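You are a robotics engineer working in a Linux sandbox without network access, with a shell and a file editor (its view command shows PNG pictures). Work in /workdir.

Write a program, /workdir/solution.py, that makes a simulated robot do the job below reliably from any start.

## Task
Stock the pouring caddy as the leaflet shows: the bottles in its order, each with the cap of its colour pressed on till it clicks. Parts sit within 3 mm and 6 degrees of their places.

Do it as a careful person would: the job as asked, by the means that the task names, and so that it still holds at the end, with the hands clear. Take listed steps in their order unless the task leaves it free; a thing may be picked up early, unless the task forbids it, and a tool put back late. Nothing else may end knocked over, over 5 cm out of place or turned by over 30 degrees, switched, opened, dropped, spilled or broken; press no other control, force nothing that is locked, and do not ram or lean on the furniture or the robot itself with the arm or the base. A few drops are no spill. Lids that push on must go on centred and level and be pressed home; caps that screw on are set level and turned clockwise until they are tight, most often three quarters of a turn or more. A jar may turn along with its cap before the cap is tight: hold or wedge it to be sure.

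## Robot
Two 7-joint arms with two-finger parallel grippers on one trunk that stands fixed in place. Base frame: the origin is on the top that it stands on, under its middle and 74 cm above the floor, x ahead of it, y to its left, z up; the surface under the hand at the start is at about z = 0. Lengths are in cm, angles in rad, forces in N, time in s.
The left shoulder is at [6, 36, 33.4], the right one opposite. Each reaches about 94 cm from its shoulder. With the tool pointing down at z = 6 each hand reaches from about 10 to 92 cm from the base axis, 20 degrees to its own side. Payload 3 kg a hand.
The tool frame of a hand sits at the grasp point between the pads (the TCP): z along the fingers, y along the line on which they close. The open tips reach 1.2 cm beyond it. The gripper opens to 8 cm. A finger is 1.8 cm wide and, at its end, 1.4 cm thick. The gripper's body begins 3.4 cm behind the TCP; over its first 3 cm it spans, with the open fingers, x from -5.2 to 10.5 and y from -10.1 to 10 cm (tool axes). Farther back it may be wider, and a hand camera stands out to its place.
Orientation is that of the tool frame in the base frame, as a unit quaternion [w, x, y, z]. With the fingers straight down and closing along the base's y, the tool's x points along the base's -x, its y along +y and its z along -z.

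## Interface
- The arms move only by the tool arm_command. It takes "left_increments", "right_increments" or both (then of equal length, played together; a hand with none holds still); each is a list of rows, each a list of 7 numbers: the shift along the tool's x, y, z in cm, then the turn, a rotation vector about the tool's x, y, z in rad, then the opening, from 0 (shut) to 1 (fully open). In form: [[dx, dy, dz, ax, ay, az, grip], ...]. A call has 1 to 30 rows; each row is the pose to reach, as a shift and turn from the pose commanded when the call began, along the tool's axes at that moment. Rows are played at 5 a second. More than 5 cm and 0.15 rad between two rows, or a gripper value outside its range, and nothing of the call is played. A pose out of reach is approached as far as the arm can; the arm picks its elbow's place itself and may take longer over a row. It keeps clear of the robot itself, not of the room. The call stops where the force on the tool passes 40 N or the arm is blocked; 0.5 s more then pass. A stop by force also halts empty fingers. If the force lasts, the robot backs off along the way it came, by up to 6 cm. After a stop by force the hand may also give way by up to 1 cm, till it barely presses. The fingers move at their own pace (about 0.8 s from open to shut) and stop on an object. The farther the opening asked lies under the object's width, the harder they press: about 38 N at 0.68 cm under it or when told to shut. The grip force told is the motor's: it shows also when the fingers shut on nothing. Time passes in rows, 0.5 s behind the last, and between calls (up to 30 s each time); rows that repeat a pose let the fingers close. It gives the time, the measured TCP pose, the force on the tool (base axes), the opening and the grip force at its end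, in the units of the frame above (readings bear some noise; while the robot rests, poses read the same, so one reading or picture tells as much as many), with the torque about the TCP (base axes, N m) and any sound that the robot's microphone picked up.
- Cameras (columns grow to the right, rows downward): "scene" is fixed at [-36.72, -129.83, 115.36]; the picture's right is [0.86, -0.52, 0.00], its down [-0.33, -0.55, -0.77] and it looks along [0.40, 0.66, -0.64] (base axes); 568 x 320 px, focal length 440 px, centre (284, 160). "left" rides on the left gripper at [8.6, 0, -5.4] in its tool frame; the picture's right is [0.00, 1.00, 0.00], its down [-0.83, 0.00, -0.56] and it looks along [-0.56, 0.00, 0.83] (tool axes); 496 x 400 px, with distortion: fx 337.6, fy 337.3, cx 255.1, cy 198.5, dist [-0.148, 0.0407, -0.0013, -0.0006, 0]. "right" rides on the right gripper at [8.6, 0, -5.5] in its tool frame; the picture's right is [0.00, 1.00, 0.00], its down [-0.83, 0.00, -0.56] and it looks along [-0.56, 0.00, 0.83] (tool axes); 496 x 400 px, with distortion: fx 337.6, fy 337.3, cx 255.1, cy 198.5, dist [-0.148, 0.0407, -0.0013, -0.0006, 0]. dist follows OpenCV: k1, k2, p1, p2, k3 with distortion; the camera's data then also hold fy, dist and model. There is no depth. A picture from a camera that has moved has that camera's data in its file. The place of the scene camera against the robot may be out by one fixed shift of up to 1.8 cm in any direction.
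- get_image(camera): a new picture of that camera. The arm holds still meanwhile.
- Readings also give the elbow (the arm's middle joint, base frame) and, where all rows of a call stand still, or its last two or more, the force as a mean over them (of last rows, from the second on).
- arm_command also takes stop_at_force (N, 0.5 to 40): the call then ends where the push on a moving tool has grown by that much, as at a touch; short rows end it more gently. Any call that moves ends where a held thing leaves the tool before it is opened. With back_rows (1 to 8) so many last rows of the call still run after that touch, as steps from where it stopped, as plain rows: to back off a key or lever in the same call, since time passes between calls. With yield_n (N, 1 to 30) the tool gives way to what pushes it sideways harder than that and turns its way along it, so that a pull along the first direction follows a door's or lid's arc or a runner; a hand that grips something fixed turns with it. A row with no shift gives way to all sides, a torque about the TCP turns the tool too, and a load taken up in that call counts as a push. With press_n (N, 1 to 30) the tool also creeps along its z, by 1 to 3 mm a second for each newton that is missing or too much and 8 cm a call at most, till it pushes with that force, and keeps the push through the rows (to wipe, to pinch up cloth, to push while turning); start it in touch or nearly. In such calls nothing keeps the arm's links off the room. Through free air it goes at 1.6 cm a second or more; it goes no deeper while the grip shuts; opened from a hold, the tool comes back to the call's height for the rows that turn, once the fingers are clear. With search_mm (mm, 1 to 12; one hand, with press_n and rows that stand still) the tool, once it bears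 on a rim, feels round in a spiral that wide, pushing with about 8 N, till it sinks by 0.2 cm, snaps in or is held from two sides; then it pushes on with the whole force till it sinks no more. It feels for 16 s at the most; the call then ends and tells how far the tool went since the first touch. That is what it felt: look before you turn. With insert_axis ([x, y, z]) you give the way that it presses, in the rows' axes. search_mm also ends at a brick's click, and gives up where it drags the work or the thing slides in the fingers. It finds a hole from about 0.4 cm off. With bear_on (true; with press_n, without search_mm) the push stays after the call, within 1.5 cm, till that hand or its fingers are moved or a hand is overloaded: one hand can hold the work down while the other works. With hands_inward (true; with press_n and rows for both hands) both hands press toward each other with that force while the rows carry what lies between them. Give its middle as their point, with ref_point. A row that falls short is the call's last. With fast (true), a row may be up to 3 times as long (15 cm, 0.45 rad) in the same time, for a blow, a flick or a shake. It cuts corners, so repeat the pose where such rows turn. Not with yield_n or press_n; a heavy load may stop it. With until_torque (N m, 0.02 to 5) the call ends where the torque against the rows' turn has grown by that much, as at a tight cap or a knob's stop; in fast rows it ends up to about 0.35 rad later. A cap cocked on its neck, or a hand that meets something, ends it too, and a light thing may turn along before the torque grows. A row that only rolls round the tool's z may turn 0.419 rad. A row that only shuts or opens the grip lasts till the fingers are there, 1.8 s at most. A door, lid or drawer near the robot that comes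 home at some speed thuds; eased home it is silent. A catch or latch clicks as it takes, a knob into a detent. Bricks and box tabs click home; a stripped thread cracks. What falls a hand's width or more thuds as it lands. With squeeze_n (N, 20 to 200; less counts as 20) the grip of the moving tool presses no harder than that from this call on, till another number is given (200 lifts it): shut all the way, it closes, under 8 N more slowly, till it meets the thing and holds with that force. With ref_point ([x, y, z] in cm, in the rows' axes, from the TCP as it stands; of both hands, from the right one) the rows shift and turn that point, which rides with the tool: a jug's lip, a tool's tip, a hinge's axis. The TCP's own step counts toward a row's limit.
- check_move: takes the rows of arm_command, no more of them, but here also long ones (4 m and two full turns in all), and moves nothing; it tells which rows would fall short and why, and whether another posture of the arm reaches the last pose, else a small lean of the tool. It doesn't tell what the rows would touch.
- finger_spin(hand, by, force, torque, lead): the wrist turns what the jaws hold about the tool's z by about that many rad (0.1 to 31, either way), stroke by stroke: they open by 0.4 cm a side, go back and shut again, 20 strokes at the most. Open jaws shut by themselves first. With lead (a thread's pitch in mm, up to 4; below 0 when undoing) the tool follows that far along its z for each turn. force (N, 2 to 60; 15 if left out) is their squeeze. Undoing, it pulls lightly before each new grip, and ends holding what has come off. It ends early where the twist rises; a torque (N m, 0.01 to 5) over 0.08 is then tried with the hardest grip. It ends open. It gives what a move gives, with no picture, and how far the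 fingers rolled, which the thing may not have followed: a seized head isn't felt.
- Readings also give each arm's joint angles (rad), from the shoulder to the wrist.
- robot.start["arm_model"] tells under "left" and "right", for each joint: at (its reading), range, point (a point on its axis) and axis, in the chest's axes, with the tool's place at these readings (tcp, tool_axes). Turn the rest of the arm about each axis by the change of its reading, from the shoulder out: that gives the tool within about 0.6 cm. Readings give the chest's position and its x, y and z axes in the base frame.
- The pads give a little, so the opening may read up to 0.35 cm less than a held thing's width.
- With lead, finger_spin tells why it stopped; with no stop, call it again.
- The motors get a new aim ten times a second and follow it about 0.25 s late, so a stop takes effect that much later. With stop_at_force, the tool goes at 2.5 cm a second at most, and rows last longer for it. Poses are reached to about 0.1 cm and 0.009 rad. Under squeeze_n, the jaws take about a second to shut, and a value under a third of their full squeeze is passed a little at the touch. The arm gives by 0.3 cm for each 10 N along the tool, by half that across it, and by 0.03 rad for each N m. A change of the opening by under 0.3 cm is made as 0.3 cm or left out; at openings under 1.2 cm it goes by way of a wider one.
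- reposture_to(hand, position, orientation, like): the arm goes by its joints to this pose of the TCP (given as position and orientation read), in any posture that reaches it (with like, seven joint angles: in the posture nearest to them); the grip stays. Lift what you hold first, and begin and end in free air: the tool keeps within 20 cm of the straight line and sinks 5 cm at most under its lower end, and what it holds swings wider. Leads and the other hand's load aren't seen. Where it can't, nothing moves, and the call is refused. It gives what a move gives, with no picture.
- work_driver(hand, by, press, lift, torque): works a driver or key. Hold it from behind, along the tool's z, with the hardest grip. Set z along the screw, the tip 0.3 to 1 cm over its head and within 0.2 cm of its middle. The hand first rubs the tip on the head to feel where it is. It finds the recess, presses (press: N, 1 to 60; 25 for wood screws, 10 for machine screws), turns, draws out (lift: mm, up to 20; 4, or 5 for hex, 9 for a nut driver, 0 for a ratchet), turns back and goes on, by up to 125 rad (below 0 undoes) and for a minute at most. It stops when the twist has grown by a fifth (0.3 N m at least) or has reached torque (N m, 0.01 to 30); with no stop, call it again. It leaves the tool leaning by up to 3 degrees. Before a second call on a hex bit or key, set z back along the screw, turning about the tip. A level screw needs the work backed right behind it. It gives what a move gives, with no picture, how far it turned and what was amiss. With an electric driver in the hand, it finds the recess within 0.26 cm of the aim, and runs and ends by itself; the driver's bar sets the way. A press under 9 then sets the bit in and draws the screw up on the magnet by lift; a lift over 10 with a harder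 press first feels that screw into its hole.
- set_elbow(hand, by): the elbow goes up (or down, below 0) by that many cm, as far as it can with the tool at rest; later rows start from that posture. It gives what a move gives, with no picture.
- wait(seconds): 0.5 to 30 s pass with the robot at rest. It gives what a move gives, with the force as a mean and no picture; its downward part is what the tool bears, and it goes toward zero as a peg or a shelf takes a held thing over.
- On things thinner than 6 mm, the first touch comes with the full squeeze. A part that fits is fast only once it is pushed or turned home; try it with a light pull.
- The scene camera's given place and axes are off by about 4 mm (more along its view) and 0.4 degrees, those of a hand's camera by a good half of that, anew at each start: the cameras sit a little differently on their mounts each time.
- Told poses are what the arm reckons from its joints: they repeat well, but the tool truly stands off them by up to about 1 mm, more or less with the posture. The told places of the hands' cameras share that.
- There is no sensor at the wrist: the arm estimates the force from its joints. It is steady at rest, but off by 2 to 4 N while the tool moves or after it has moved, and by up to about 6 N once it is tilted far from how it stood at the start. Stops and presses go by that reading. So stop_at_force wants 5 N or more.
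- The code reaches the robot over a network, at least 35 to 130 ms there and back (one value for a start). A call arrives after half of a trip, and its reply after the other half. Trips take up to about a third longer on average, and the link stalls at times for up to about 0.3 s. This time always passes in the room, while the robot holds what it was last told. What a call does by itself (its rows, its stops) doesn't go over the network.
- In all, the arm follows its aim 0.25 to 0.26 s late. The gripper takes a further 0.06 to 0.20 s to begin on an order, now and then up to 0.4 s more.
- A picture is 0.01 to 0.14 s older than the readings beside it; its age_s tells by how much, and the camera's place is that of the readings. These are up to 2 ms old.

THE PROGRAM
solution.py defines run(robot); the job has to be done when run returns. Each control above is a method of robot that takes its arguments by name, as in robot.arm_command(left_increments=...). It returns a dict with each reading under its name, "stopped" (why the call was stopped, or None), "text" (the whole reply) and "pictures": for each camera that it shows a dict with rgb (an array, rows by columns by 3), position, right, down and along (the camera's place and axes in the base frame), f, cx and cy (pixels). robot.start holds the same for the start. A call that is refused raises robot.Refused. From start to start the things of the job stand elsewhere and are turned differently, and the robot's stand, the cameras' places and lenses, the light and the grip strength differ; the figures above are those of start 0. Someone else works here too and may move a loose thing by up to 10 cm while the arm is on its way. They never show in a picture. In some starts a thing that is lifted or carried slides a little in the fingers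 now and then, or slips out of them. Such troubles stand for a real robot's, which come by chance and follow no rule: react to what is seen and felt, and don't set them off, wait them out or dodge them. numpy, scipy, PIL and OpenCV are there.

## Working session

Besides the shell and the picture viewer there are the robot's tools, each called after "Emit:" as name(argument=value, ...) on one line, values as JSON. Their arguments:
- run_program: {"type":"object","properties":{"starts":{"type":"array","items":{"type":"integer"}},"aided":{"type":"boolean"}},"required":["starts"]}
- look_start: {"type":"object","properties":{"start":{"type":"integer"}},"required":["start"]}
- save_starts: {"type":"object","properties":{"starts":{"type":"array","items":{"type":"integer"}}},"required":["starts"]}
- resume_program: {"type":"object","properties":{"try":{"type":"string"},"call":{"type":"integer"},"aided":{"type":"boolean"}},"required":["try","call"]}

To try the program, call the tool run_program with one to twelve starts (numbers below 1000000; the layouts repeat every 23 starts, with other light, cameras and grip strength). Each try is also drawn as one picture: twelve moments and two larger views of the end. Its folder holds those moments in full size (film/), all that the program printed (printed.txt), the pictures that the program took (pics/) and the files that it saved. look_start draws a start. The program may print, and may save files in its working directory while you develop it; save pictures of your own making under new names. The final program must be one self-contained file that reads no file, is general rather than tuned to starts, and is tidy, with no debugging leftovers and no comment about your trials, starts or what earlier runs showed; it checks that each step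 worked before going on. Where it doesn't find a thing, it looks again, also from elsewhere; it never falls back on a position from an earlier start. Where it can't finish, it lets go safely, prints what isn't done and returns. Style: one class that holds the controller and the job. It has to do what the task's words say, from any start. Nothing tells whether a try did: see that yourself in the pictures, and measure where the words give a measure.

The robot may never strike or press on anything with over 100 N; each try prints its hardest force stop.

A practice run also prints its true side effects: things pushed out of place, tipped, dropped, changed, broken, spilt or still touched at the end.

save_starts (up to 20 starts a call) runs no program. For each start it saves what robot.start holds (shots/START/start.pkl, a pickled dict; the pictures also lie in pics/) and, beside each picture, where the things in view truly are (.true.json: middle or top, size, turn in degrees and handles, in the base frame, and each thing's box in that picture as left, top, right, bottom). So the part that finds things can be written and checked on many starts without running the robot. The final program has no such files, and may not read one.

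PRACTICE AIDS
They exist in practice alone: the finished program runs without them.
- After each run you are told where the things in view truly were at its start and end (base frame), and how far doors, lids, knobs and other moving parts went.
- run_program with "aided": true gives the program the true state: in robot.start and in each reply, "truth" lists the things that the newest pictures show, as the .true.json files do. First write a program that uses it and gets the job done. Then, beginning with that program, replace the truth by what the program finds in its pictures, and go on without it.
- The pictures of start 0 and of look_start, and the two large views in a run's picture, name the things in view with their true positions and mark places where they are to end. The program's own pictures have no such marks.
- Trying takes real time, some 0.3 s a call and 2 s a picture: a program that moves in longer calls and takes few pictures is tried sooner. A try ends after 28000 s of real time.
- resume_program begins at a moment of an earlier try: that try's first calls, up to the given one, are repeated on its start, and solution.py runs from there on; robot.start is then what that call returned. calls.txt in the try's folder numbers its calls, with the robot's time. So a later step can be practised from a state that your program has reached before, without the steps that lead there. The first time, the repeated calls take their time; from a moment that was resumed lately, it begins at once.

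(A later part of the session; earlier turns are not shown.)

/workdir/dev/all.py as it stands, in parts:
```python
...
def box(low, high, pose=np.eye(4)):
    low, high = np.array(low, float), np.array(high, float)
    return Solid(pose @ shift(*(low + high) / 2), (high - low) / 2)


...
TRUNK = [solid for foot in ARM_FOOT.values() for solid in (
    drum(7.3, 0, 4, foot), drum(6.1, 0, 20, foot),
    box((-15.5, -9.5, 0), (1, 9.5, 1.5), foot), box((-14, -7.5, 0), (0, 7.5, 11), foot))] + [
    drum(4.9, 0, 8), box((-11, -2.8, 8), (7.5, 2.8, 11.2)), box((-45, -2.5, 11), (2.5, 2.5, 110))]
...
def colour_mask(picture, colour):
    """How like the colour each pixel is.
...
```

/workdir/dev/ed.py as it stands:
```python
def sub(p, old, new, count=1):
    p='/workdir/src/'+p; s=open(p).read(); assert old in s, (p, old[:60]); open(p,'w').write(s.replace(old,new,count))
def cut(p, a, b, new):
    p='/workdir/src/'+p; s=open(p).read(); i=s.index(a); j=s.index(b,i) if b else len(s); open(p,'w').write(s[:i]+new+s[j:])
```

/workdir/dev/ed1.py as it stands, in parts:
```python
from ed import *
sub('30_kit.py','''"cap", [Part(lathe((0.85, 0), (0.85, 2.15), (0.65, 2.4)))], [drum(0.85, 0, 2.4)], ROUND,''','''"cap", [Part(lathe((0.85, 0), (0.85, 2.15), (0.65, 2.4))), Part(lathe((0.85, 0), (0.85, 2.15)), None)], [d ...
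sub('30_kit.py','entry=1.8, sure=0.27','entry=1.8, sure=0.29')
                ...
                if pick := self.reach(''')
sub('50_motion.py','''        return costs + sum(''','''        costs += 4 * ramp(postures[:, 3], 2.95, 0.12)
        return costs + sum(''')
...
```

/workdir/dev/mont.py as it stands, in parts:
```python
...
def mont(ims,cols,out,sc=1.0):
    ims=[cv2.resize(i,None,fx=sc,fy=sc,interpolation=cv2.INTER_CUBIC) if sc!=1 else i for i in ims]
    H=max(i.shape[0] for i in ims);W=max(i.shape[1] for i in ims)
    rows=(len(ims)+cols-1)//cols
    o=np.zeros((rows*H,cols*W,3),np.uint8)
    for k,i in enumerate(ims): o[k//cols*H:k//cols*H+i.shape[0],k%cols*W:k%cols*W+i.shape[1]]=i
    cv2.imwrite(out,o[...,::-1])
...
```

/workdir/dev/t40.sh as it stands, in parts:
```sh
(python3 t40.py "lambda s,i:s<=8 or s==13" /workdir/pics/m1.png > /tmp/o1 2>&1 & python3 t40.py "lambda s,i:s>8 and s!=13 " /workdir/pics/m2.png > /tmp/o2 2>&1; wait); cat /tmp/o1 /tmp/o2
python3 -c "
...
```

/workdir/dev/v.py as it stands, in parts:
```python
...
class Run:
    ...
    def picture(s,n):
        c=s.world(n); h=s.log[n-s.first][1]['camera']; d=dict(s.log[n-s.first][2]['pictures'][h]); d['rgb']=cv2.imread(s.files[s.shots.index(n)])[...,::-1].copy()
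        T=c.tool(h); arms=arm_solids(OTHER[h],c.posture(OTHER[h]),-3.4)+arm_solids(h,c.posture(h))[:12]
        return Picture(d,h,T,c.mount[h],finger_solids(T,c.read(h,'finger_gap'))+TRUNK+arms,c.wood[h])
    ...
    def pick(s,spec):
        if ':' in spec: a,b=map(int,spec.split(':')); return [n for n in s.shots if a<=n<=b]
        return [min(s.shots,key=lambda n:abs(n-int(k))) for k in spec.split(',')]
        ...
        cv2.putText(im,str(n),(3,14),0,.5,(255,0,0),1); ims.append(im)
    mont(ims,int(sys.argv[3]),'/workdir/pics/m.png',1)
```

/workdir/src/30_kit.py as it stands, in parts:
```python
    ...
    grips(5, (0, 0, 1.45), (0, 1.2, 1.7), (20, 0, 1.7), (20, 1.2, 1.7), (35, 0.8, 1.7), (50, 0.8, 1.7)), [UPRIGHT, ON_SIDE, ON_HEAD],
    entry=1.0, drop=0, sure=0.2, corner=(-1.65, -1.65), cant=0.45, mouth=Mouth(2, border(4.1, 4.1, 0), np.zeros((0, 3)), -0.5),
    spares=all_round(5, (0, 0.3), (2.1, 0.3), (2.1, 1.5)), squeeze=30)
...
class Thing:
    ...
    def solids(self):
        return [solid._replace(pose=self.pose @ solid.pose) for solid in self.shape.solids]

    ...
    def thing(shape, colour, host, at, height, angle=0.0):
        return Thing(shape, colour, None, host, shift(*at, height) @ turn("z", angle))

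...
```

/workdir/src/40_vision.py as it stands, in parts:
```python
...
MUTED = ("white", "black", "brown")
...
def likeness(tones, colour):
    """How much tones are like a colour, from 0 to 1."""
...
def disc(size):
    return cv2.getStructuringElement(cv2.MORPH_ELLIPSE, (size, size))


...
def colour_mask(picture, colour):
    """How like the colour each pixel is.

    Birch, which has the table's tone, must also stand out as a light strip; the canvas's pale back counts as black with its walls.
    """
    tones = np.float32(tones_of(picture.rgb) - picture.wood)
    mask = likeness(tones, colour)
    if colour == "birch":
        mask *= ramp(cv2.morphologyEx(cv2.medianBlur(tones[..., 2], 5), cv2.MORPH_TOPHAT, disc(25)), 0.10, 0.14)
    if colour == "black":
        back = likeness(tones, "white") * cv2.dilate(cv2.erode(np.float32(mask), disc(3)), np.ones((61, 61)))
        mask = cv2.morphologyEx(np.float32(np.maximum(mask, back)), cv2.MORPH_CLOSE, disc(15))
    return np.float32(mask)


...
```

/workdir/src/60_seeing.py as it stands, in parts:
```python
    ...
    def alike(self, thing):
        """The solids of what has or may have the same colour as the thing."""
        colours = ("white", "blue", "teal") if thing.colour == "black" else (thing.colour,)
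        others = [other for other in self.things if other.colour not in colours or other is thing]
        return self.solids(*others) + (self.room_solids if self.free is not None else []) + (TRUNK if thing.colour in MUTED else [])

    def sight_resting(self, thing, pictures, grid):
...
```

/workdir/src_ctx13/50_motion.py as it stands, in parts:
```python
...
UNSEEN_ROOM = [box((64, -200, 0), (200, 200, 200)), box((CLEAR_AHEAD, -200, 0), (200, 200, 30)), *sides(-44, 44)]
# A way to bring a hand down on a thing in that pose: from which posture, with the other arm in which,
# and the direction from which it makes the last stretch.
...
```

Emit:
run_program(starts=[52,58,60,50,64,65,66,67], aided=true)

```text
start 52: the program ran to its end; ended at 244 s after 166 calls; force stops 0; side effects: none; picture: runs/028_start52/film.png
truly, at the start (base frame, cm): pouring caddy middle [31.0, 17.0, 2.1], turned -90.0 degrees; red paint bottle middle [24.6, 43.1, 4.9], turned 9.0 degrees; orange paint bottle middle [18.0, 42.3, 4.9], turned -131.0 degrees; yellow paint bottle middle [35.8, 40.2, 4.9], turned -12.0 degrees; green paint bottle middle [52.6, 46.5, 4.9], turned 42.0 degrees; blue paint bottle middle [35.1, 57.2, 4.9], turned 49.0 degrees; purple paint bottle middle [46.2, 46.8, 4.9], turned 10.0 degrees; split cup middle [28.0, -12.3, 2.5], turned -166.0 degrees; cup divider middle [47.6, 25.6, 3.8], turned -102.0 degrees; paint stirrer middle [45.5, 16.0, 6.3], turned -12.0 degrees; cup divider middle [46.6, 20.7, 3.8], turned -102.0 degrees; paint stirrer middle [44.5, 11.1, 6.3], turned -12.0 degrees; measuring cup middle [23.7, -28.8, 2.4], turned 51.0 degrees; flower strainer middle [44.7, 2.3, 2.7], turned 46.0 degrees; small black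 canvas middle [53.1, -27.2, 0.9], turned -70.0 degrees; red spout cap middle [19.2, 16.3, 0.9], turned 142.0 degrees
truly, at the end (base frame, cm): pouring caddy middle [31.0, 16.9, 2.1], turned -90.0 degrees; red paint bottle middle [24.6, 43.1, 4.9], turned 9.0 degrees; orange paint bottle middle [18.0, 42.3, 4.9], turned -131.0 degrees; yellow paint bottle middle [35.8, 40.2, 4.9], turned -12.0 degrees; green paint bottle middle [52.6, 46.5, 4.9], turned 42.0 degrees; blue paint bottle middle [35.1, 57.2, 4.9], turned 49.0 degrees; purple paint bottle middle [46.2, 46.8, 4.9], turned 10.0 degrees; split cup middle [28.0, -12.3, 2.5], turned -166.0 degrees; cup divider middle [47.6, 25.6, 3.8], turned -102.0 degrees; paint stirrer middle [45.5, 16.0, 6.3], turned -12.0 degrees; cup divider middle [46.6, 20.7, 3.8], turned -102.0 degrees; paint stirrer middle [44.5, 11.1, 6.3], turned -12.0 degrees; measuring cup middle [23.7, -28.8, 2.4], turned 51.0 degrees; flower strainer middle [44.7, 2.3, 2.7], turned 46.0 degrees; small black canvas middle [27.6, 6.9, 4.0], turned -90.0 degrees; red spout cap middle [19.2, 16.3, 0.9], turned 142.0 degrees
not done: ['green bottle', 'red bottle', 'yellow bottle', 'purple bottle', 'orange bottle', 'blue bottle', 'green cap', 'red cap', 'yellow cap', 'purple cap', 'orange cap', 'blue cap', 'white split cup', 'teal divider', 'teal divider', 'pink strainer', 'sky measuring cup', 'birch stirrer', 'birch stirrer']
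END calls 166 t=244 real=275 cpu=45

start 58: the program ran to its end; ended at 321 s after 198 calls; force stops 0; side effects: none; picture: runs/028_start58/film.png
truly, at the start (base frame, cm): pouring caddy middle [31.0, 17.0, 2.1], turned -90.0 degrees; red paint bottle middle [33.0, 50.2, 4.9], turned 122.0 degrees; orange paint bottle middle [47.9, 48.6, 4.9], turned -41.0 degrees; yellow paint bottle middle [14.9, 50.6, 4.9], turned -1.0 degrees; green paint bottle middle [29.7, 58.8, 4.9], turned 144.0 degrees; blue paint bottle middle [43.1, 37.1, 4.9], turned -32.0 degrees; purple paint bottle middle [20.8, 40.1, 4.9], turned 41.0 degrees; split cup middle [38.2, -16.1, 2.5], turned 63.0 degrees; cup divider middle [44.9, 23.3, 3.8], turned -91.0 degrees; paint stirrer middle [44.7, 13.5, 6.3], turned -1.0 degrees; cup divider middle [44.8, 18.3, 3.8], turned -91.0 degrees; paint stirrer middle [44.7, 8.5, 6.3], turned -1.0 degrees; measuring cup middle [23.5, -16.5, 2.4], turned -115.0 degrees; flower strainer middle [39.6, -29.7, 2.7], turned -177.0 degrees; red spout cap middle [61.4, -14.6, 0.9], turned 179.0 degrees; orange spout cap middle [28.9, -25.7, 0.9], turned 40.0 degrees
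truly, at the end (base frame, cm): pouring caddy middle [31.0, 17.0, 2.1], turned -90.0 degrees; blue paint bottle middle [43.1, 37.1, 4.9], turned -32.0 degrees; purple paint bottle middle [20.8, 40.1, 4.9], turned 41.0 degrees; split cup middle [38.2, -16.1, 2.5], turned 63.0 degrees; cup divider middle [44.9, 23.3, 3.8], turned -91.0 degrees; paint stirrer middle [44.7, 13.5, 6.3], turned -1.0 degrees; cup divider middle [44.8, 18.3, 3.8], turned -91.0 degrees; paint stirrer middle [44.7, 8.5, 6.3], turned -1.0 degrees; small black canvas middle [27.6, 7.0, 4.0], turned 90.0 degrees; orange spout cap middle [28.9, -25.7, 0.9], turned 40.0 degrees; yellow spout cap middle [7.5, 5.6, 0.9], turned 23.0 degrees; green spout cap middle [12.0, 11.8, 0.9], turned -142.0 degrees; blue spout cap middle [14.2, 16.3, 0.9], turned 1.0 degrees; purple spout cap middle [35.6, -7.8, 0.9], turned -170.0 degrees
not done: ['green bottle', 'red bottle', 'yellow bottle', 'purple bottle', 'orange bottle', 'blue bottle', 'green cap', 'red cap', 'yellow cap', 'purple cap', 'orange cap', 'blue cap', 'white split cup', 'teal divider', 'teal divider', 'pink strainer', 'sky measuring cup', 'birch stirrer', 'birch stirrer']
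END calls 198 t=321 real=347 cpu=50

start 60: the program ran to its end; ended at 232 s after 140 calls; force stops 0; side effects: none; picture: runs/028_start60/film.png
truly, at the start (base frame, cm): pouring caddy middle [30.9, -17.8, 2.1], turned -86.0 degrees; red paint bottle middle [18.0, 10.2, 4.9], turned -119.0 degrees; orange paint bottle middle [22.7, 24.0, 4.9], turned -51.0 degrees; yellow paint bottle middle [46.4, 29.6, 4.9], turned -26.0 degrees; green paint bottle middle [9.1, -1.2, 4.9], turned 165.0 degrees; blue paint bottle middle [37.5, 31.4, 4.9], turned 19.0 degrees; purple paint bottle middle [56.0, 20.0, 4.9], turned -93.0 degrees; split cup middle [32.3, -42.6, 2.5], turned 121.0 degrees; cup divider middle [48.0, 1.6, 3.8], turned -101.0 degrees; paint stirrer middle [46.1, -8.1, 6.3], turned -11.0 degrees; cup divider middle [47.0, -3.3, 3.8], turned -101.0 degrees; paint stirrer middle [45.2, -13.0, 6.3], turned -11.0 degrees; measuring cup middle [46.8, -50.9, 2.4], turned 117.0 degrees; flower strainer middle [52.9, -43.0, 2.7], turned -136.0 degrees; small black canvas middle [28.9, -54.5, 0.9], turned -156.0 degrees; red spout cap middle [21.7, -45.1, 0.9], turned -8.0 degrees
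truly, at the end (base frame, cm): pouring caddy middle [31.0, -17.9, 2.1], turned -86.0 degrees; red paint bottle middle [18.0, 10.2, 4.9], turned -119.0 degrees; orange paint bottle middle [22.7, 24.0, 4.9], turned -51.0 degrees; yellow paint bottle middle [46.4, 29.6, 4.9], turned -26.0 degrees; green paint bottle middle [9.1, -1.2, 4.9], turned 165.0 degrees; blue paint bottle middle [37.5, 31.4, 4.9], turned 19.0 degrees; purple paint bottle middle [56.0, 20.0, 4.9], turned -93.0 degrees; split cup middle [32.3, -42.6, 2.5], turned 121.0 degrees; cup divider middle [48.0, 1.6, 3.8], turned -101.0 degrees; paint stirrer middle [46.1, -8.1, 6.3], turned -11.0 degrees; cup divider middle [47.0, -3.3, 3.8], turned -101.0 degrees; paint stirrer middle [45.2, -13.0, 6.3], turned -11.0 degrees; measuring cup middle [46.8, -50.9, 2.4], turned 117.0 degrees; flower strainer middle [52.9, -43.0, 2.7], turned -136.0 degrees; small black canvas middle [28.2, -28.1, 4.0], turned -176.0 degrees; red spout cap middle [21.7, -45.1, 0.9], turned -8.0 degrees
not done: ['green bottle', 'red bottle', 'yellow bottle', 'purple bottle', 'orange bottle', 'blue bottle', 'green cap', 'red cap', 'yellow cap', 'purple cap', 'orange cap', 'blue cap', 'white split cup', 'teal divider', 'teal divider', 'pink strainer', 'sky measuring cup', 'birch stirrer', 'birch stirrer']
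END calls 140 t=232 real=273 cpu=56

start 50: the program ran to its end; ended at 216 s after 134 calls; force stops 0; side effects: none; picture: runs/028_start50/film.png
truly, at the start (base frame, cm): pouring caddy middle [30.5, 26.1, 2.1], turned -95.0 degrees; red paint bottle middle [44.8, 60.7, 4.9], turned 131.0 degrees; orange paint bottle middle [45.7, 69.5, 4.9], turned 157.0 degrees; yellow paint bottle middle [24.5, 50.5, 4.9], turned -39.0 degrees; green paint bottle middle [34.7, 48.8, 4.9], turned -92.0 degrees; blue paint bottle middle [16.8, 50.4, 4.9], turned 155.0 degrees; purple paint bottle middle [11.1, 60.2, 4.9], turned -132.0 degrees; split cup middle [38.0, -9.7, 2.5], turned -107.0 degrees; cup divider middle [46.9, 36.9, 3.8], turned -89.0 degrees; paint stirrer middle [47.0, 27.1, 6.3], turned 1.0 degrees; cup divider middle [46.9, 31.9, 3.8], turned -89.0 degrees; paint stirrer middle [47.1, 22.1, 6.3], turned 1.0 degrees; measuring cup middle [25.7, 1.9, 2.4], turned 10.0 degrees; flower strainer middle [61.0, 0.5, 2.7], turned 81.0 degrees; small black canvas middle [46.8, 13.8, 0.9], turned -148.0 degrees; orange spout cap middle [43.7, 4.6, 0.9], turned 92.0 degrees
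truly, at the end (base frame, cm): pouring caddy middle [30.4, 26.2, 2.1], turned -95.0 degrees; red paint bottle middle [44.8, 60.7, 4.9], turned 131.0 degrees; orange paint bottle middle [45.7, 69.5, 4.9], turned 157.0 degrees; yellow paint bottle middle [24.5, 50.5, 4.9], turned -39.0 degrees; green paint bottle middle [34.7, 48.8, 4.9], turned -92.0 degrees; blue paint bottle middle [16.8, 50.4, 4.9], turned 155.0 degrees; purple paint bottle middle [11.1, 60.2, 4.9], turned -132.0 degrees; split cup middle [38.0, -9.7, 2.5], turned -107.0 degrees; cup divider middle [46.9, 36.9, 3.8], turned -89.0 degrees; paint stirrer middle [47.0, 27.1, 6.3], turned 1.0 degrees; cup divider middle [46.9, 31.9, 3.8], turned -89.0 degrees; paint stirrer middle [47.1, 22.1, 6.3], turned 1.0 degrees; measuring cup middle [25.7, 1.9, 2.4], turned 10.0 degrees; small black canvas middle [26.3, 16.4, 4.0], turned -95.0 degrees; red spout cap middle [20.7, -7.0, 0.9], turned -128.0 degrees; orange spout cap middle [43.7, 4.6, 0.9], turned 92.0 degrees
not done: ['green bottle', 'red bottle', 'yellow bottle', 'purple bottle', 'orange bottle', 'blue bottle', 'green cap', 'red cap', 'yellow cap', 'purple cap', 'orange cap', 'blue cap', 'white split cup', 'teal divider', 'teal divider', 'pink strainer', 'sky measuring cup', 'birch stirrer', 'birch stirrer']
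END calls 134 t=216 real=273 cpu=59

start 64: the program ran to its end; ended at 200 s after 134 calls; force stops 0; side effects: none; picture: runs/028_start64/film.png
truly, at the start (base frame, cm): pouring caddy middle [30.5, 5.5, 2.1], turned -90.0 degrees; red paint bottle middle [15.6, 4.8, 4.9], turned -17.0 degrees; orange paint bottle middle [36.3, 33.3, 4.9], turned 166.0 degrees; yellow paint bottle middle [29.4, 44.2, 4.9], turned 145.0 degrees; green paint bottle middle [51.9, 40.2, 4.9], turned -67.0 degrees; blue paint bottle middle [13.3, 22.0, 4.9], turned -53.0 degrees; purple paint bottle middle [45.8, 32.9, 4.9], turned -38.0 degrees; split cup middle [43.0, -34.5, 2.5], turned -101.0 degrees; cup divider middle [43.8, 17.6, 3.8], turned -83.0 degrees; paint stirrer middle [45.1, 7.9, 6.3], turned 7.0 degrees; cup divider middle [44.5, 12.6, 3.8], turned -83.0 degrees; paint stirrer middle [45.7, 2.9, 6.3], turned 7.0 degrees; flower strainer middle [44.7, -11.1, 2.7], turned 133.0 degrees; small black canvas middle [50.2, -22.1, 0.9], turned 73.0 degrees; red spout cap middle [37.7, -27.2, 0.9], turned -102.0 degrees; orange spout cap middle [15.1, 11.2, 0.9], turned -39.0 degrees
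truly, at the end (base frame, cm): pouring caddy middle [30.5, 5.4, 2.1], turned -90.0 degrees; red paint bottle middle [15.6, 4.8, 4.9], turned -17.0 degrees; orange paint bottle middle [36.3, 33.3, 4.9], turned 166.0 degrees; yellow paint bottle middle [29.4, 44.2, 4.9], turned 145.0 degrees; green paint bottle middle [51.9, 40.2, 4.9], turned -67.0 degrees; blue paint bottle middle [13.3, 22.0, 4.9], turned -53.0 degrees; purple paint bottle middle [45.8, 32.9, 4.9], turned -38.0 degrees; split cup middle [43.0, -34.5, 2.5], turned -101.0 degrees; cup divider middle [43.8, 17.6, 3.8], turned -83.0 degrees; paint stirrer middle [45.1, 7.9, 6.3], turned 7.0 degrees; cup divider middle [44.5, 12.6, 3.8], turned -83.0 degrees; paint stirrer middle [45.7, 2.9, 6.3], turned 7.0 degrees; measuring cup middle [11.6, -18.0, 2.4], turned 122.0 degrees; flower strainer middle [44.7, -11.1, 2.7], turned 133.0 degrees; small black canvas middle [27.2, -4.6, 4.0], turned 90.0 degrees; red spout cap middle [37.7, -27.2, 0.9], turned -102.0 degrees
not done: ['green bottle', 'red bottle', 'yellow bottle', 'purple bottle', 'orange bottle', 'blue bottle', 'green cap', 'red cap', 'yellow cap', 'purple cap', 'orange cap', 'blue cap', 'white split cup', 'teal divider', 'teal divider', 'pink strainer', 'sky measuring cup', 'birch stirrer', 'birch stirrer']
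END calls 134 t=200 real=231 cpu=38

start 65: the program ran to its end; ended at 227 s after 146 calls; force stops 0; side effects: none; picture: runs/028_start65/film.png
truly, at the start (base frame, cm): pouring caddy middle [30.6, 16.7, 2.1], turned -89.0 degrees; red paint bottle middle [26.2, 54.4, 4.9], turned 59.0 degrees; orange paint bottle middle [49.7, 35.3, 4.9], turned 133.0 degrees; yellow paint bottle middle [50.5, 56.0, 4.9], turned -158.0 degrees; green paint bottle middle [36.9, 49.9, 4.9], turned -14.0 degrees; blue paint bottle middle [41.3, 39.4, 4.9], turned 139.0 degrees; purple paint bottle middle [17.9, 20.0, 4.9], turned 70.0 degrees; split cup middle [57.5, -11.9, 2.5], turned -122.0 degrees; cup divider middle [43.1, 29.1, 3.8], turned -87.0 degrees; paint stirrer middle [43.6, 19.3, 6.3], turned 3.0 degrees; cup divider middle [43.4, 24.1, 3.8], turned -87.0 degrees; paint stirrer middle [43.8, 14.3, 6.3], turned 3.0 degrees; measuring cup middle [23.1, -8.3, 2.4], turned 178.0 degrees; red spout cap middle [8.7, -4.4, 0.9], turned 2.0 degrees; orange spout cap middle [40.1, -30.1, 0.9], turned 27.0 degrees; blue spout cap middle [18.3, 12.6, 0.9], turned 6.0 degrees
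truly, at the end (base frame, cm): pouring caddy middle [30.6, 16.7, 2.1], turned -89.0 degrees; red paint bottle middle [26.2, 54.4, 4.9], turned 59.0 degrees; orange paint bottle middle [49.7, 35.3, 4.9], turned 133.0 degrees; yellow paint bottle middle [50.5, 56.0, 4.9], turned -158.0 degrees; green paint bottle middle [36.9, 49.9, 4.9], turned -14.0 degrees; blue paint bottle middle [41.3, 39.4, 4.9], turned 139.0 degrees; purple paint bottle middle [17.9, 20.0, 4.9], turned 70.0 degrees; split cup middle [57.5, -11.9, 2.5], turned -122.0 degrees; cup divider middle [43.1, 29.1, 3.8], turned -87.0 degrees; paint stirrer middle [43.6, 19.3, 6.3], turned 3.0 degrees; cup divider middle [43.4, 24.1, 3.8], turned -87.0 degrees; paint stirrer middle [43.8, 14.3, 6.3], turned 3.0 degrees; measuring cup middle [23.1, -8.3, 2.4], turned 178.0 degrees; flower strainer middle [36.9, -12.2, 2.7], turned 58.0 degrees; small black canvas middle [27.4, 6.6, 4.0], turned -179.0 degrees; red spout cap middle [8.7, -4.4, 0.9], turned 2.0 degrees
not done: ['green bottle', 'red bottle', 'yellow bottle', 'purple bottle', 'orange bottle', 'blue bottle', 'green cap', 'red cap', 'yellow cap', 'purple cap', 'orange cap', 'blue cap', 'white split cup', 'teal divider', 'teal divider', 'pink strainer', 'sky measuring cup', 'birch stirrer', 'birch stirrer']
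END calls 146 t=227 real=238 cpu=39

start 66: the program ran to its end; ended at 205 s after 137 calls; force stops 0; side effects: none; picture: runs/028_start66/film.png
truly, at the start (base frame, cm): pouring caddy middle [31.0, 7.0, 2.1], turned -90.0 degrees; red paint bottle middle [27.1, 33.3, 4.9], turned -56.0 degrees; orange paint bottle middle [52.1, 40.9, 4.9], turned -131.0 degrees; yellow paint bottle middle [43.8, 47.6, 4.9], turned -106.0 degrees; green paint bottle middle [35.3, 32.9, 4.9], turned -104.0 degrees; blue paint bottle middle [29.5, 40.1, 4.9], turned -178.0 degrees; purple paint bottle middle [9.9, 7.2, 4.9], turned -112.0 degrees; split cup middle [35.2, -24.2, 2.5], turned -117.0 degrees; cup divider middle [44.0, 14.5, 3.8], turned -90.0 degrees; paint stirrer middle [44.0, 4.7, 6.3], turned 0.0 degrees; cup divider middle [44.0, 9.5, 3.8], turned -90.0 degrees; paint stirrer middle [44.0, -0.3, 6.3], turned 0.0 degrees; measuring cup middle [56.4, -21.6, 2.4], turned -110.0 degrees; flower strainer middle [45.8, -24.0, 2.7], turned -37.0 degrees; small black canvas middle [57.9, -30.5, 0.9], turned -2.0 degrees; red spout cap middle [30.6, -16.0, 0.9], turned -148.0 degrees
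truly, at the end (base frame, cm): pouring caddy middle [31.0, 7.0, 2.1], turned -90.0 degrees; red paint bottle middle [27.1, 33.3, 4.9], turned -56.0 degrees; orange paint bottle middle [52.1, 40.9, 4.9], turned -131.0 degrees; yellow paint bottle middle [43.8, 47.6, 4.9], turned -106.0 degrees; green paint bottle middle [35.3, 32.9, 4.9], turned -104.0 degrees; blue paint bottle middle [29.5, 40.1, 4.9], turned -178.0 degrees; purple paint bottle middle [9.9, 7.2, 4.9], turned -112.0 degrees; split cup middle [35.2, -24.2, 2.5], turned -117.0 degrees; cup divider middle [44.0, 14.5, 3.8], turned -90.0 degrees; paint stirrer middle [44.0, 4.7, 6.3], turned 0.0 degrees; cup divider middle [44.0, 9.5, 3.8], turned -90.0 degrees; paint stirrer middle [44.0, -0.3, 6.3], turned 0.0 degrees; measuring cup middle [56.4, -21.6, 2.4], turned -110.0 degrees; flower strainer middle [45.8, -24.0, 2.7], turned -37.0 degrees; small black canvas middle [27.6, -3.0, 4.0], turned 89.0 degrees; red spout cap middle [30.6, -16.0, 0.9], turned -148.0 degrees
not done: ['green bottle', 'red bottle', 'yellow bottle', 'purple bottle', 'orange bottle', 'blue bottle', 'green cap', 'red cap', 'yellow cap', 'purple cap', 'orange cap', 'blue cap', 'white split cup', 'teal divider', 'teal divider', 'pink strainer', 'sky measuring cup', 'birch stirrer', 'birch stirrer']
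END calls 137 t=205 real=234 cpu=41

start 67: the program ran to its end; ended at 592 s after 287 calls; force stops 0; side effects: none; picture: runs/028_start67/film.png
truly, at the start (base frame, cm): pouring caddy middle [31.0, 42.0, 2.1], turned -90.0 degrees; red paint bottle middle [16.1, 45.1, 4.9], turned -36.0 degrees; orange paint bottle middle [44.2, 59.1, 4.9], turned 119.0 degrees; yellow paint bottle middle [55.7, 69.8, 4.9], turned -142.0 degrees; green paint bottle middle [38.6, 67.9, 4.9], turned -122.0 degrees; blue paint bottle middle [15.5, 54.9, 4.9], turned 163.0 degrees; purple paint bottle middle [22.9, 69.9, 4.9], turned 97.0 degrees; split cup middle [35.9, 18.5, 2.5], turned -85.0 degrees; cup divider middle [45.1, 44.9, 3.8], turned -89.0 degrees; paint stirrer middle [45.3, 35.1, 6.3], turned 1.0 degrees; cup divider middle [45.2, 39.9, 3.8], turned -89.0 degrees; paint stirrer middle [45.4, 30.1, 6.3], turned 1.0 degrees; flower strainer middle [56.1, 13.4, 2.7], turned 0.0 degrees; red spout cap middle [41.8, 20.0, 0.9], turned 94.0 degrees; orange spout cap middle [45.7, -0.1, 0.9], turned 156.0 degrees; yellow spout cap middle [44.2, 11.5, 0.9], turned 157.0 degrees
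truly, at the end (base frame, cm): 
not done: ['green bottle', 'red bottle', 'yellow bottle', 'purple bottle', 'orange bottle', 'blue bottle', 'green cap', 'red cap', 'yellow cap', 'purple cap', 'orange cap', 'blue cap', 'white split cup', 'teal divider', 'teal divider', 'black canvas', 'pink strainer', 'sky measuring cup', 'birch stirrer', 'birch stirrer']
END calls 287 t=592 real=626 cpu=210
```

```bash
cd /workdir; grep -h "locate\|face \|canvas:" runs/028_start*/log.txt | cut -c1-150 | head -70
```

```text
black canvas: no free way for the right arm
black canvas: the black canvas is not in the fingers
  [68] locate black canvas [0.   0.44] [35.12 19.73  4.1 ] lean 180 level True base None black canvas err [-0.08  0.03  0.1 ] tilt 0 cpu 7
  [71] face black canvas [-0.27  0.  ] lean 180 -> 0 black canvas err [-0.07  0.07  0.1 ] tilt 0
black canvas: the black canvas is not in the fingers
  [95] locate black canvas [0.   0.64] [32.79 17.49  4.1 ] lean 180 level True base None black canvas err [-0.01  0.09  0.1 ] tilt 0 cpu 7
  [98] face black canvas [-0.3  0. ] lean 180 -> 0 black canvas err [0.03 0.02 0.1 ] tilt 0
black canvas: the black canvas is not in the fingers
  [60] locate black canvas [0.   0.79] [ 53.06 -27.16   0.9 ] lean 180 level True base None black canvas err [-0.04  0.04  0.  ] tilt 0 cpu 6
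  [63] face black canvas [-0.66  0.  ] lean 180 -> 0 black canvas err [0.01 0.07 0.  ] tilt 0
black canvas: the black canvas is not in the fingers
  [89] locate black canvas [0.03 0.68] [30.84  3.12  4.46] lean 14 level False base None black canvas err [ 0.04  0.02 -0.14] tilt 13 cpu 7
  [92] face black canvas [ 0.   -0.69] lean 14 -> 14 black canvas err [ 0.03  0.06 -0.2 ] tilt 13
black canvas: the black canvas is not in the fingers
  [119] locate black canvas [0.03 0.52] [32.56  5.52  4.1 ] lean 0 level True base None black canvas err [0.06 0.02 0.1 ] tilt 0 cpu 7
  [122] face black canvas [ 0.   -0.55] lean 0 -> 0 black canvas err [0.02 0.13 0.1 ] tilt 0
black canvas: the black canvas is not in the fingers
  [65] locate black canvas [0.06 0.67] [28.16  2.67  4.1 ] lean 0 level True base None black canvas err [0.06 0.07 0.1 ] tilt 0 cpu 8
  [68] face black canvas [ 0.   -0.64] lean 0 -> 0 black canvas err [0.11 0.   0.1 ] tilt 0
black canvas: the black canvas is not in the fingers
  [96] locate black canvas [0.   0.29] [22.19 -7.51  0.9 ] lean 0 level True base None black canvas err [-0.11  0.09  0.  ] tilt 180 cpu 7
  [99] face black canvas [0.   0.36] lean 0 -> 180 black canvas err [-0.1   0.06  0.  ] tilt 180
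black canvas: the black canvas is not in the fingers
  [66] locate black canvas [0.04 0.61] [ 29.75 -33.39   4.1 ] lean 180 level True base None black canvas err [ 0.15 -0.09  0.1 ] tilt 0 cpu 7
  [69] face black canvas [-0.45  0.  ] lean 180 -> 0 black canvas err [0.23 0.08 0.1 ] tilt 0
black canvas: no free way for the left arm
black canvas: the black canvas is not in the fingers
  [99] locate black canvas [0.07 0.49] [ 26.8  -26.35   4.69] lean 169 level False base None black canvas err [-0.    0.05 -0.11] tilt 14 cpu 7
  [102] face black canvas [-0.53  0.  ] lean 169 -> 12 black canvas err [ 0.05  0.08 -0.18] tilt 14
black canvas: the black canvas is not in the fingers
  [58] locate black canvas [0.01 0.6 ] [ 35.08 -11.73   4.1 ] lean 180 level True base None black canvas err [0.08 0.07 0.1 ] tilt 0 cpu 7
  [61] face black canvas [-0.69  0.  ] lean 180 -> 0 black canvas err [ 0.16 -0.05  0.1 ] tilt 0
black canvas: the black canvas is not in the fingers
  [85] locate black canvas [0.02 0.54] [31.14 -7.02  4.49] lean 14 level False base None black canvas err [ 0.04  0.08 -0.01] tilt 13 cpu 8
  [88] face black canvas [ 0.   -0.43] lean 14 -> 14 black canvas err [-0.04  0.2  -0.03] tilt 13
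black canvas: the black canvas is not in the fingers
  [69] locate black canvas [0.01 0.68] [27.1  -0.79  4.1 ] lean 0 level True base None black canvas err [0.   0.01 0.1 ] tilt 0 cpu 7
  [72] face black canvas [ 0.   -0.54] lean 0 -> 0 black canvas err [-0.04 -0.05  0.1 ] tilt 0
black canvas: the black canvas is not in the fingers
  [102] locate black canvas [0.04 0.59] [27.51  2.14  4.1 ] lean 0 level True base None black canvas err [0.11 0.04 0.1 ] tilt 0 cpu 7
  [105] face black canvas [ 0.  -0.4] lean 0 -> 0 black canvas err [0.12 0.03 0.1 ] tilt 0
black canvas: the black canvas is not in the fingers
  [67] locate black canvas [0.  0.6] [35.1  -5.74  4.1 ] lean 180 level True base None black canvas err [ 0.1  -0.04  0.1 ] tilt 0 cpu 8
  [70] face black canvas [-0.56  0.  ] lean 180 -> 0 black canvas err [0.11 0.04 0.1 ] tilt 0
black canvas: the black canvas is not in the fingers
  [95] locate black canvas [0.   0.56] [37.87 -7.64  4.1 ] lean 0 level True base None black canvas err [ 0.07 -0.14  0.1 ] tilt 0 cpu 7
  [98] face black canvas [ 0.  -0.3] lean 0 -> 0 black canvas err [ 0.07 -0.13  0.1 ] tilt 0
black canvas: the black canvas is not in the fingers
  [72] locate black canvas [0.   0.16] False  cpu 7
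  [83] locate black canvas [0.   0.14] False  cpu 9
  [100] locate black canvas [0.   0.03] False  cpu 8
  [110] locate black canvas [0.  0.2] False  cpu 9
  [121] locate black canvas [0.   0.15] False  cpu 10
  [132] locate black canvas [0.   0.13] False  cpu 6
  [143] locate black canvas [0.   0.27] [27.37 17.27  1.69] lean 21 level False base None black canvas err [ 1.47 -0.63  0.79] tilt 180 cpu 7
  [146] face black canvas [ 0.   -0.11] lean 21 -> 30 black canvas err [1.74 0.04 0.58] tilt 180
black canvas: the black canvas is no longer where it was
  [192] locate black canvas [0.   0.23] [11.71 18.96  4.44] lean 81 level False base None  cpu 6
black canvas: the black canvas is no longer where it was
  [216] locate black canvas [0.   0.24] [-6.24  4.11  2.53] lean 115 level False base None  cpu 6
black canvas: the black canvas is no longer where it was
  [231] locate black canvas [0.   0.15] False  cpu 5
  [237] locate black canvas [0.   0.24] [-10.64  -2.     2.23] lean 31 level False base None  cpu 7
  [246] face black canvas [ 0.   -0.32] lean 31 -> 34 
black canvas: neither hand can get at the black canvas
  [257] locate black canvas [0.   0.19] False  cpu 4
  [268] locate black canvas [0.   0.28] [ -9.1  -14.43   2.48] lean 55 level False base None  cpu 7
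  [273] face black canvas [] lean 55 -> 55 
black canvas: no free way for the right arm
  [273] face black canvas [] lean 55 -> 55 
```

```bash
cd /workdir/dev; export OMP_NUM_THREADS=1 OPENBLAS_NUM_THREADS=1; python3 v.py 028_start67 63:83 3 1 draw; cp ../pics/m.png ../pics/m1.png; cat > /tmp/m.py <<'E'
from v import *
R=Run('028_start67'); ims=[np.uint8(colour_mask(R.picture(n),'black')[::-1,::-1,None].repeat(3,2)*255) for n in R.pick('63:83')]
mont(ims,6,'/workdir/pics/m2.png',0.5)
a,b=cv2.imread('/workdir/pics/m1.png'),cv2.imread('/workdir/pics/m2.png'); b=cv2.resize(b,(a.shape[1],b.shape[0])); cv2.imwrite('/workdir/pics/m.png',np.vstack([a,b]))
E
PYTHONPATH=.:$PYTHONPATH python3 /tmp/m.py
```

```text
(no output)
```

View /workdir/pics/m.png

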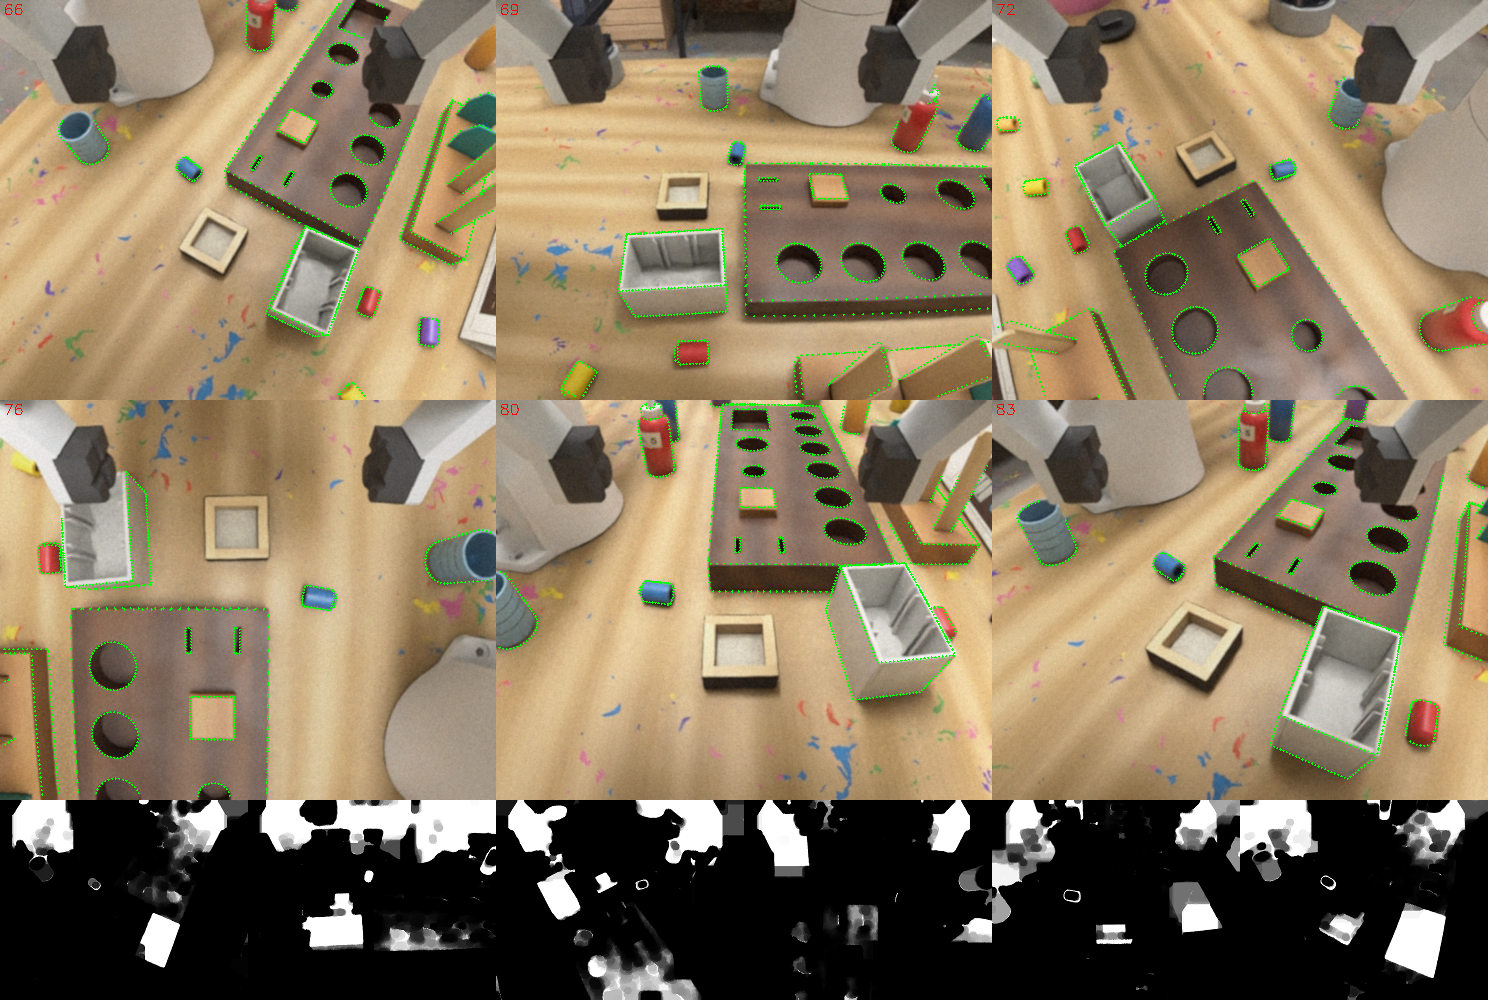

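```bash
cd /workdir/dev; export OMP_NUM_THREADS=1 OPENBLAS_NUM_THREADS=1; cat > /tmp/e.py <<'E'
from ed import *
cut('40_vision.py','        back = likeness(tones, "white")','    return np.float32(mask)','''        mask = np.maximum(mask, cv2.dilate(cv2.erode(np.float32(likeness(tones, "white")), disc(11)), disc(31)))
''')
sub('40_vision.py',"the canvas's pale back counts as black with its walls.","a white patch with its surround may be the black canvas's back.")
sub('60_seeing.py','''        return self.solids(*others) + (self.room_solids if self.free is not None else []) + (TRUNK if thing.colour in MUTED else [])
''','''        room = [BEHIND_TABLE, *(self.room_solids if self.free is not None else [])]
        return self.solids(*others) + room + (TRUNK if thing.colour in MUTED else [])
''')
sub('50_motion.py','''# A way to bring a hand down''','''BEHIND_TABLE = box((-200, -200, -0.5), (0, 200, 0))
# A way to bring a hand down''')
sub('30_kit.py','np.zeros((0, 3)), -0.5)','np.zeros((0, 3)), -0.45)')
E
PYTHONPATH=.:$PYTHONPATH python3 /tmp/e.py; python3 t96.py "'028_start67',72,3,15" "'028_start67',83,6,15" "'028_start58',96,3,15" "'027_start52',1363,3,15" "'027_start52',1376,6,15" "'027_start58',868,3,15" "'028_start52',68,3,15" "'028_start67',110,6,15,1" "'028_start67',121,3,15,1" "'028_start67',132,6,15,1" "'028_start67',192,3,15" "'028_start67',216,3,15" "'028_start67',237,6,15"  "'027_start52',1422,3,15,1" "'027_start52',1433,3,15,1" "'027_start58',923,3,15,1" "'027_start58',933,6,15,1" "'027_start58',886,3,15,1"
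```

```text
028_start67 72 black canvas score 0.33 [26.04 17.9   0.9 ] lean 180 noted True last [25.69 23.42 14.67] 7s
028_start67 83 black canvas score 0.27 [26.05 17.85  0.9 ] lean 180 noted True last [25.69 23.42 14.67] 12s
028_start58 96 black canvas score 0.32 [22.2 -7.5  0.9] lean 180 noted True last [24.55 -0.46 14.63] 6s
027_start52 1363 black canvas score 0.25 [42.4  -7.23  0.9 ] lean 180 noted True last [37.25  1.04 14.61] 7s
027_start52 1376 black canvas score 0.27 [42.16 -6.57  0.9 ] lean 180 noted True last [37.25  1.04 14.61] 12s
027_start58 868 black canvas score 0.38 [27.26 -6.99  0.9 ] lean 180 noted True last [27.43 -0.18 14.67] 6sTraceback (most recent call last):
  File "/workdir/dev/t96.py", line 20, in <module>
    for a in sys.argv[1:]: loc(*eval(a))
                           ~~~^^^^^^^^^^
  File "/workdir/dev/t96.py", line 5, in loc
    R=Run(run); c=R.world(n); shots=[s for s in R.shots if s<=n][-k:]; P=[R.picture(s) for s in shots]
                  ~~~~~~~^^^
  File "/workdir/dev/v.py", line 15, in world
    st=s.notes[n]; c=CaddyStocker(type('R',(),dict(start=s.reading(n))))
       ~~~~~~~^^^
KeyError: 68
```

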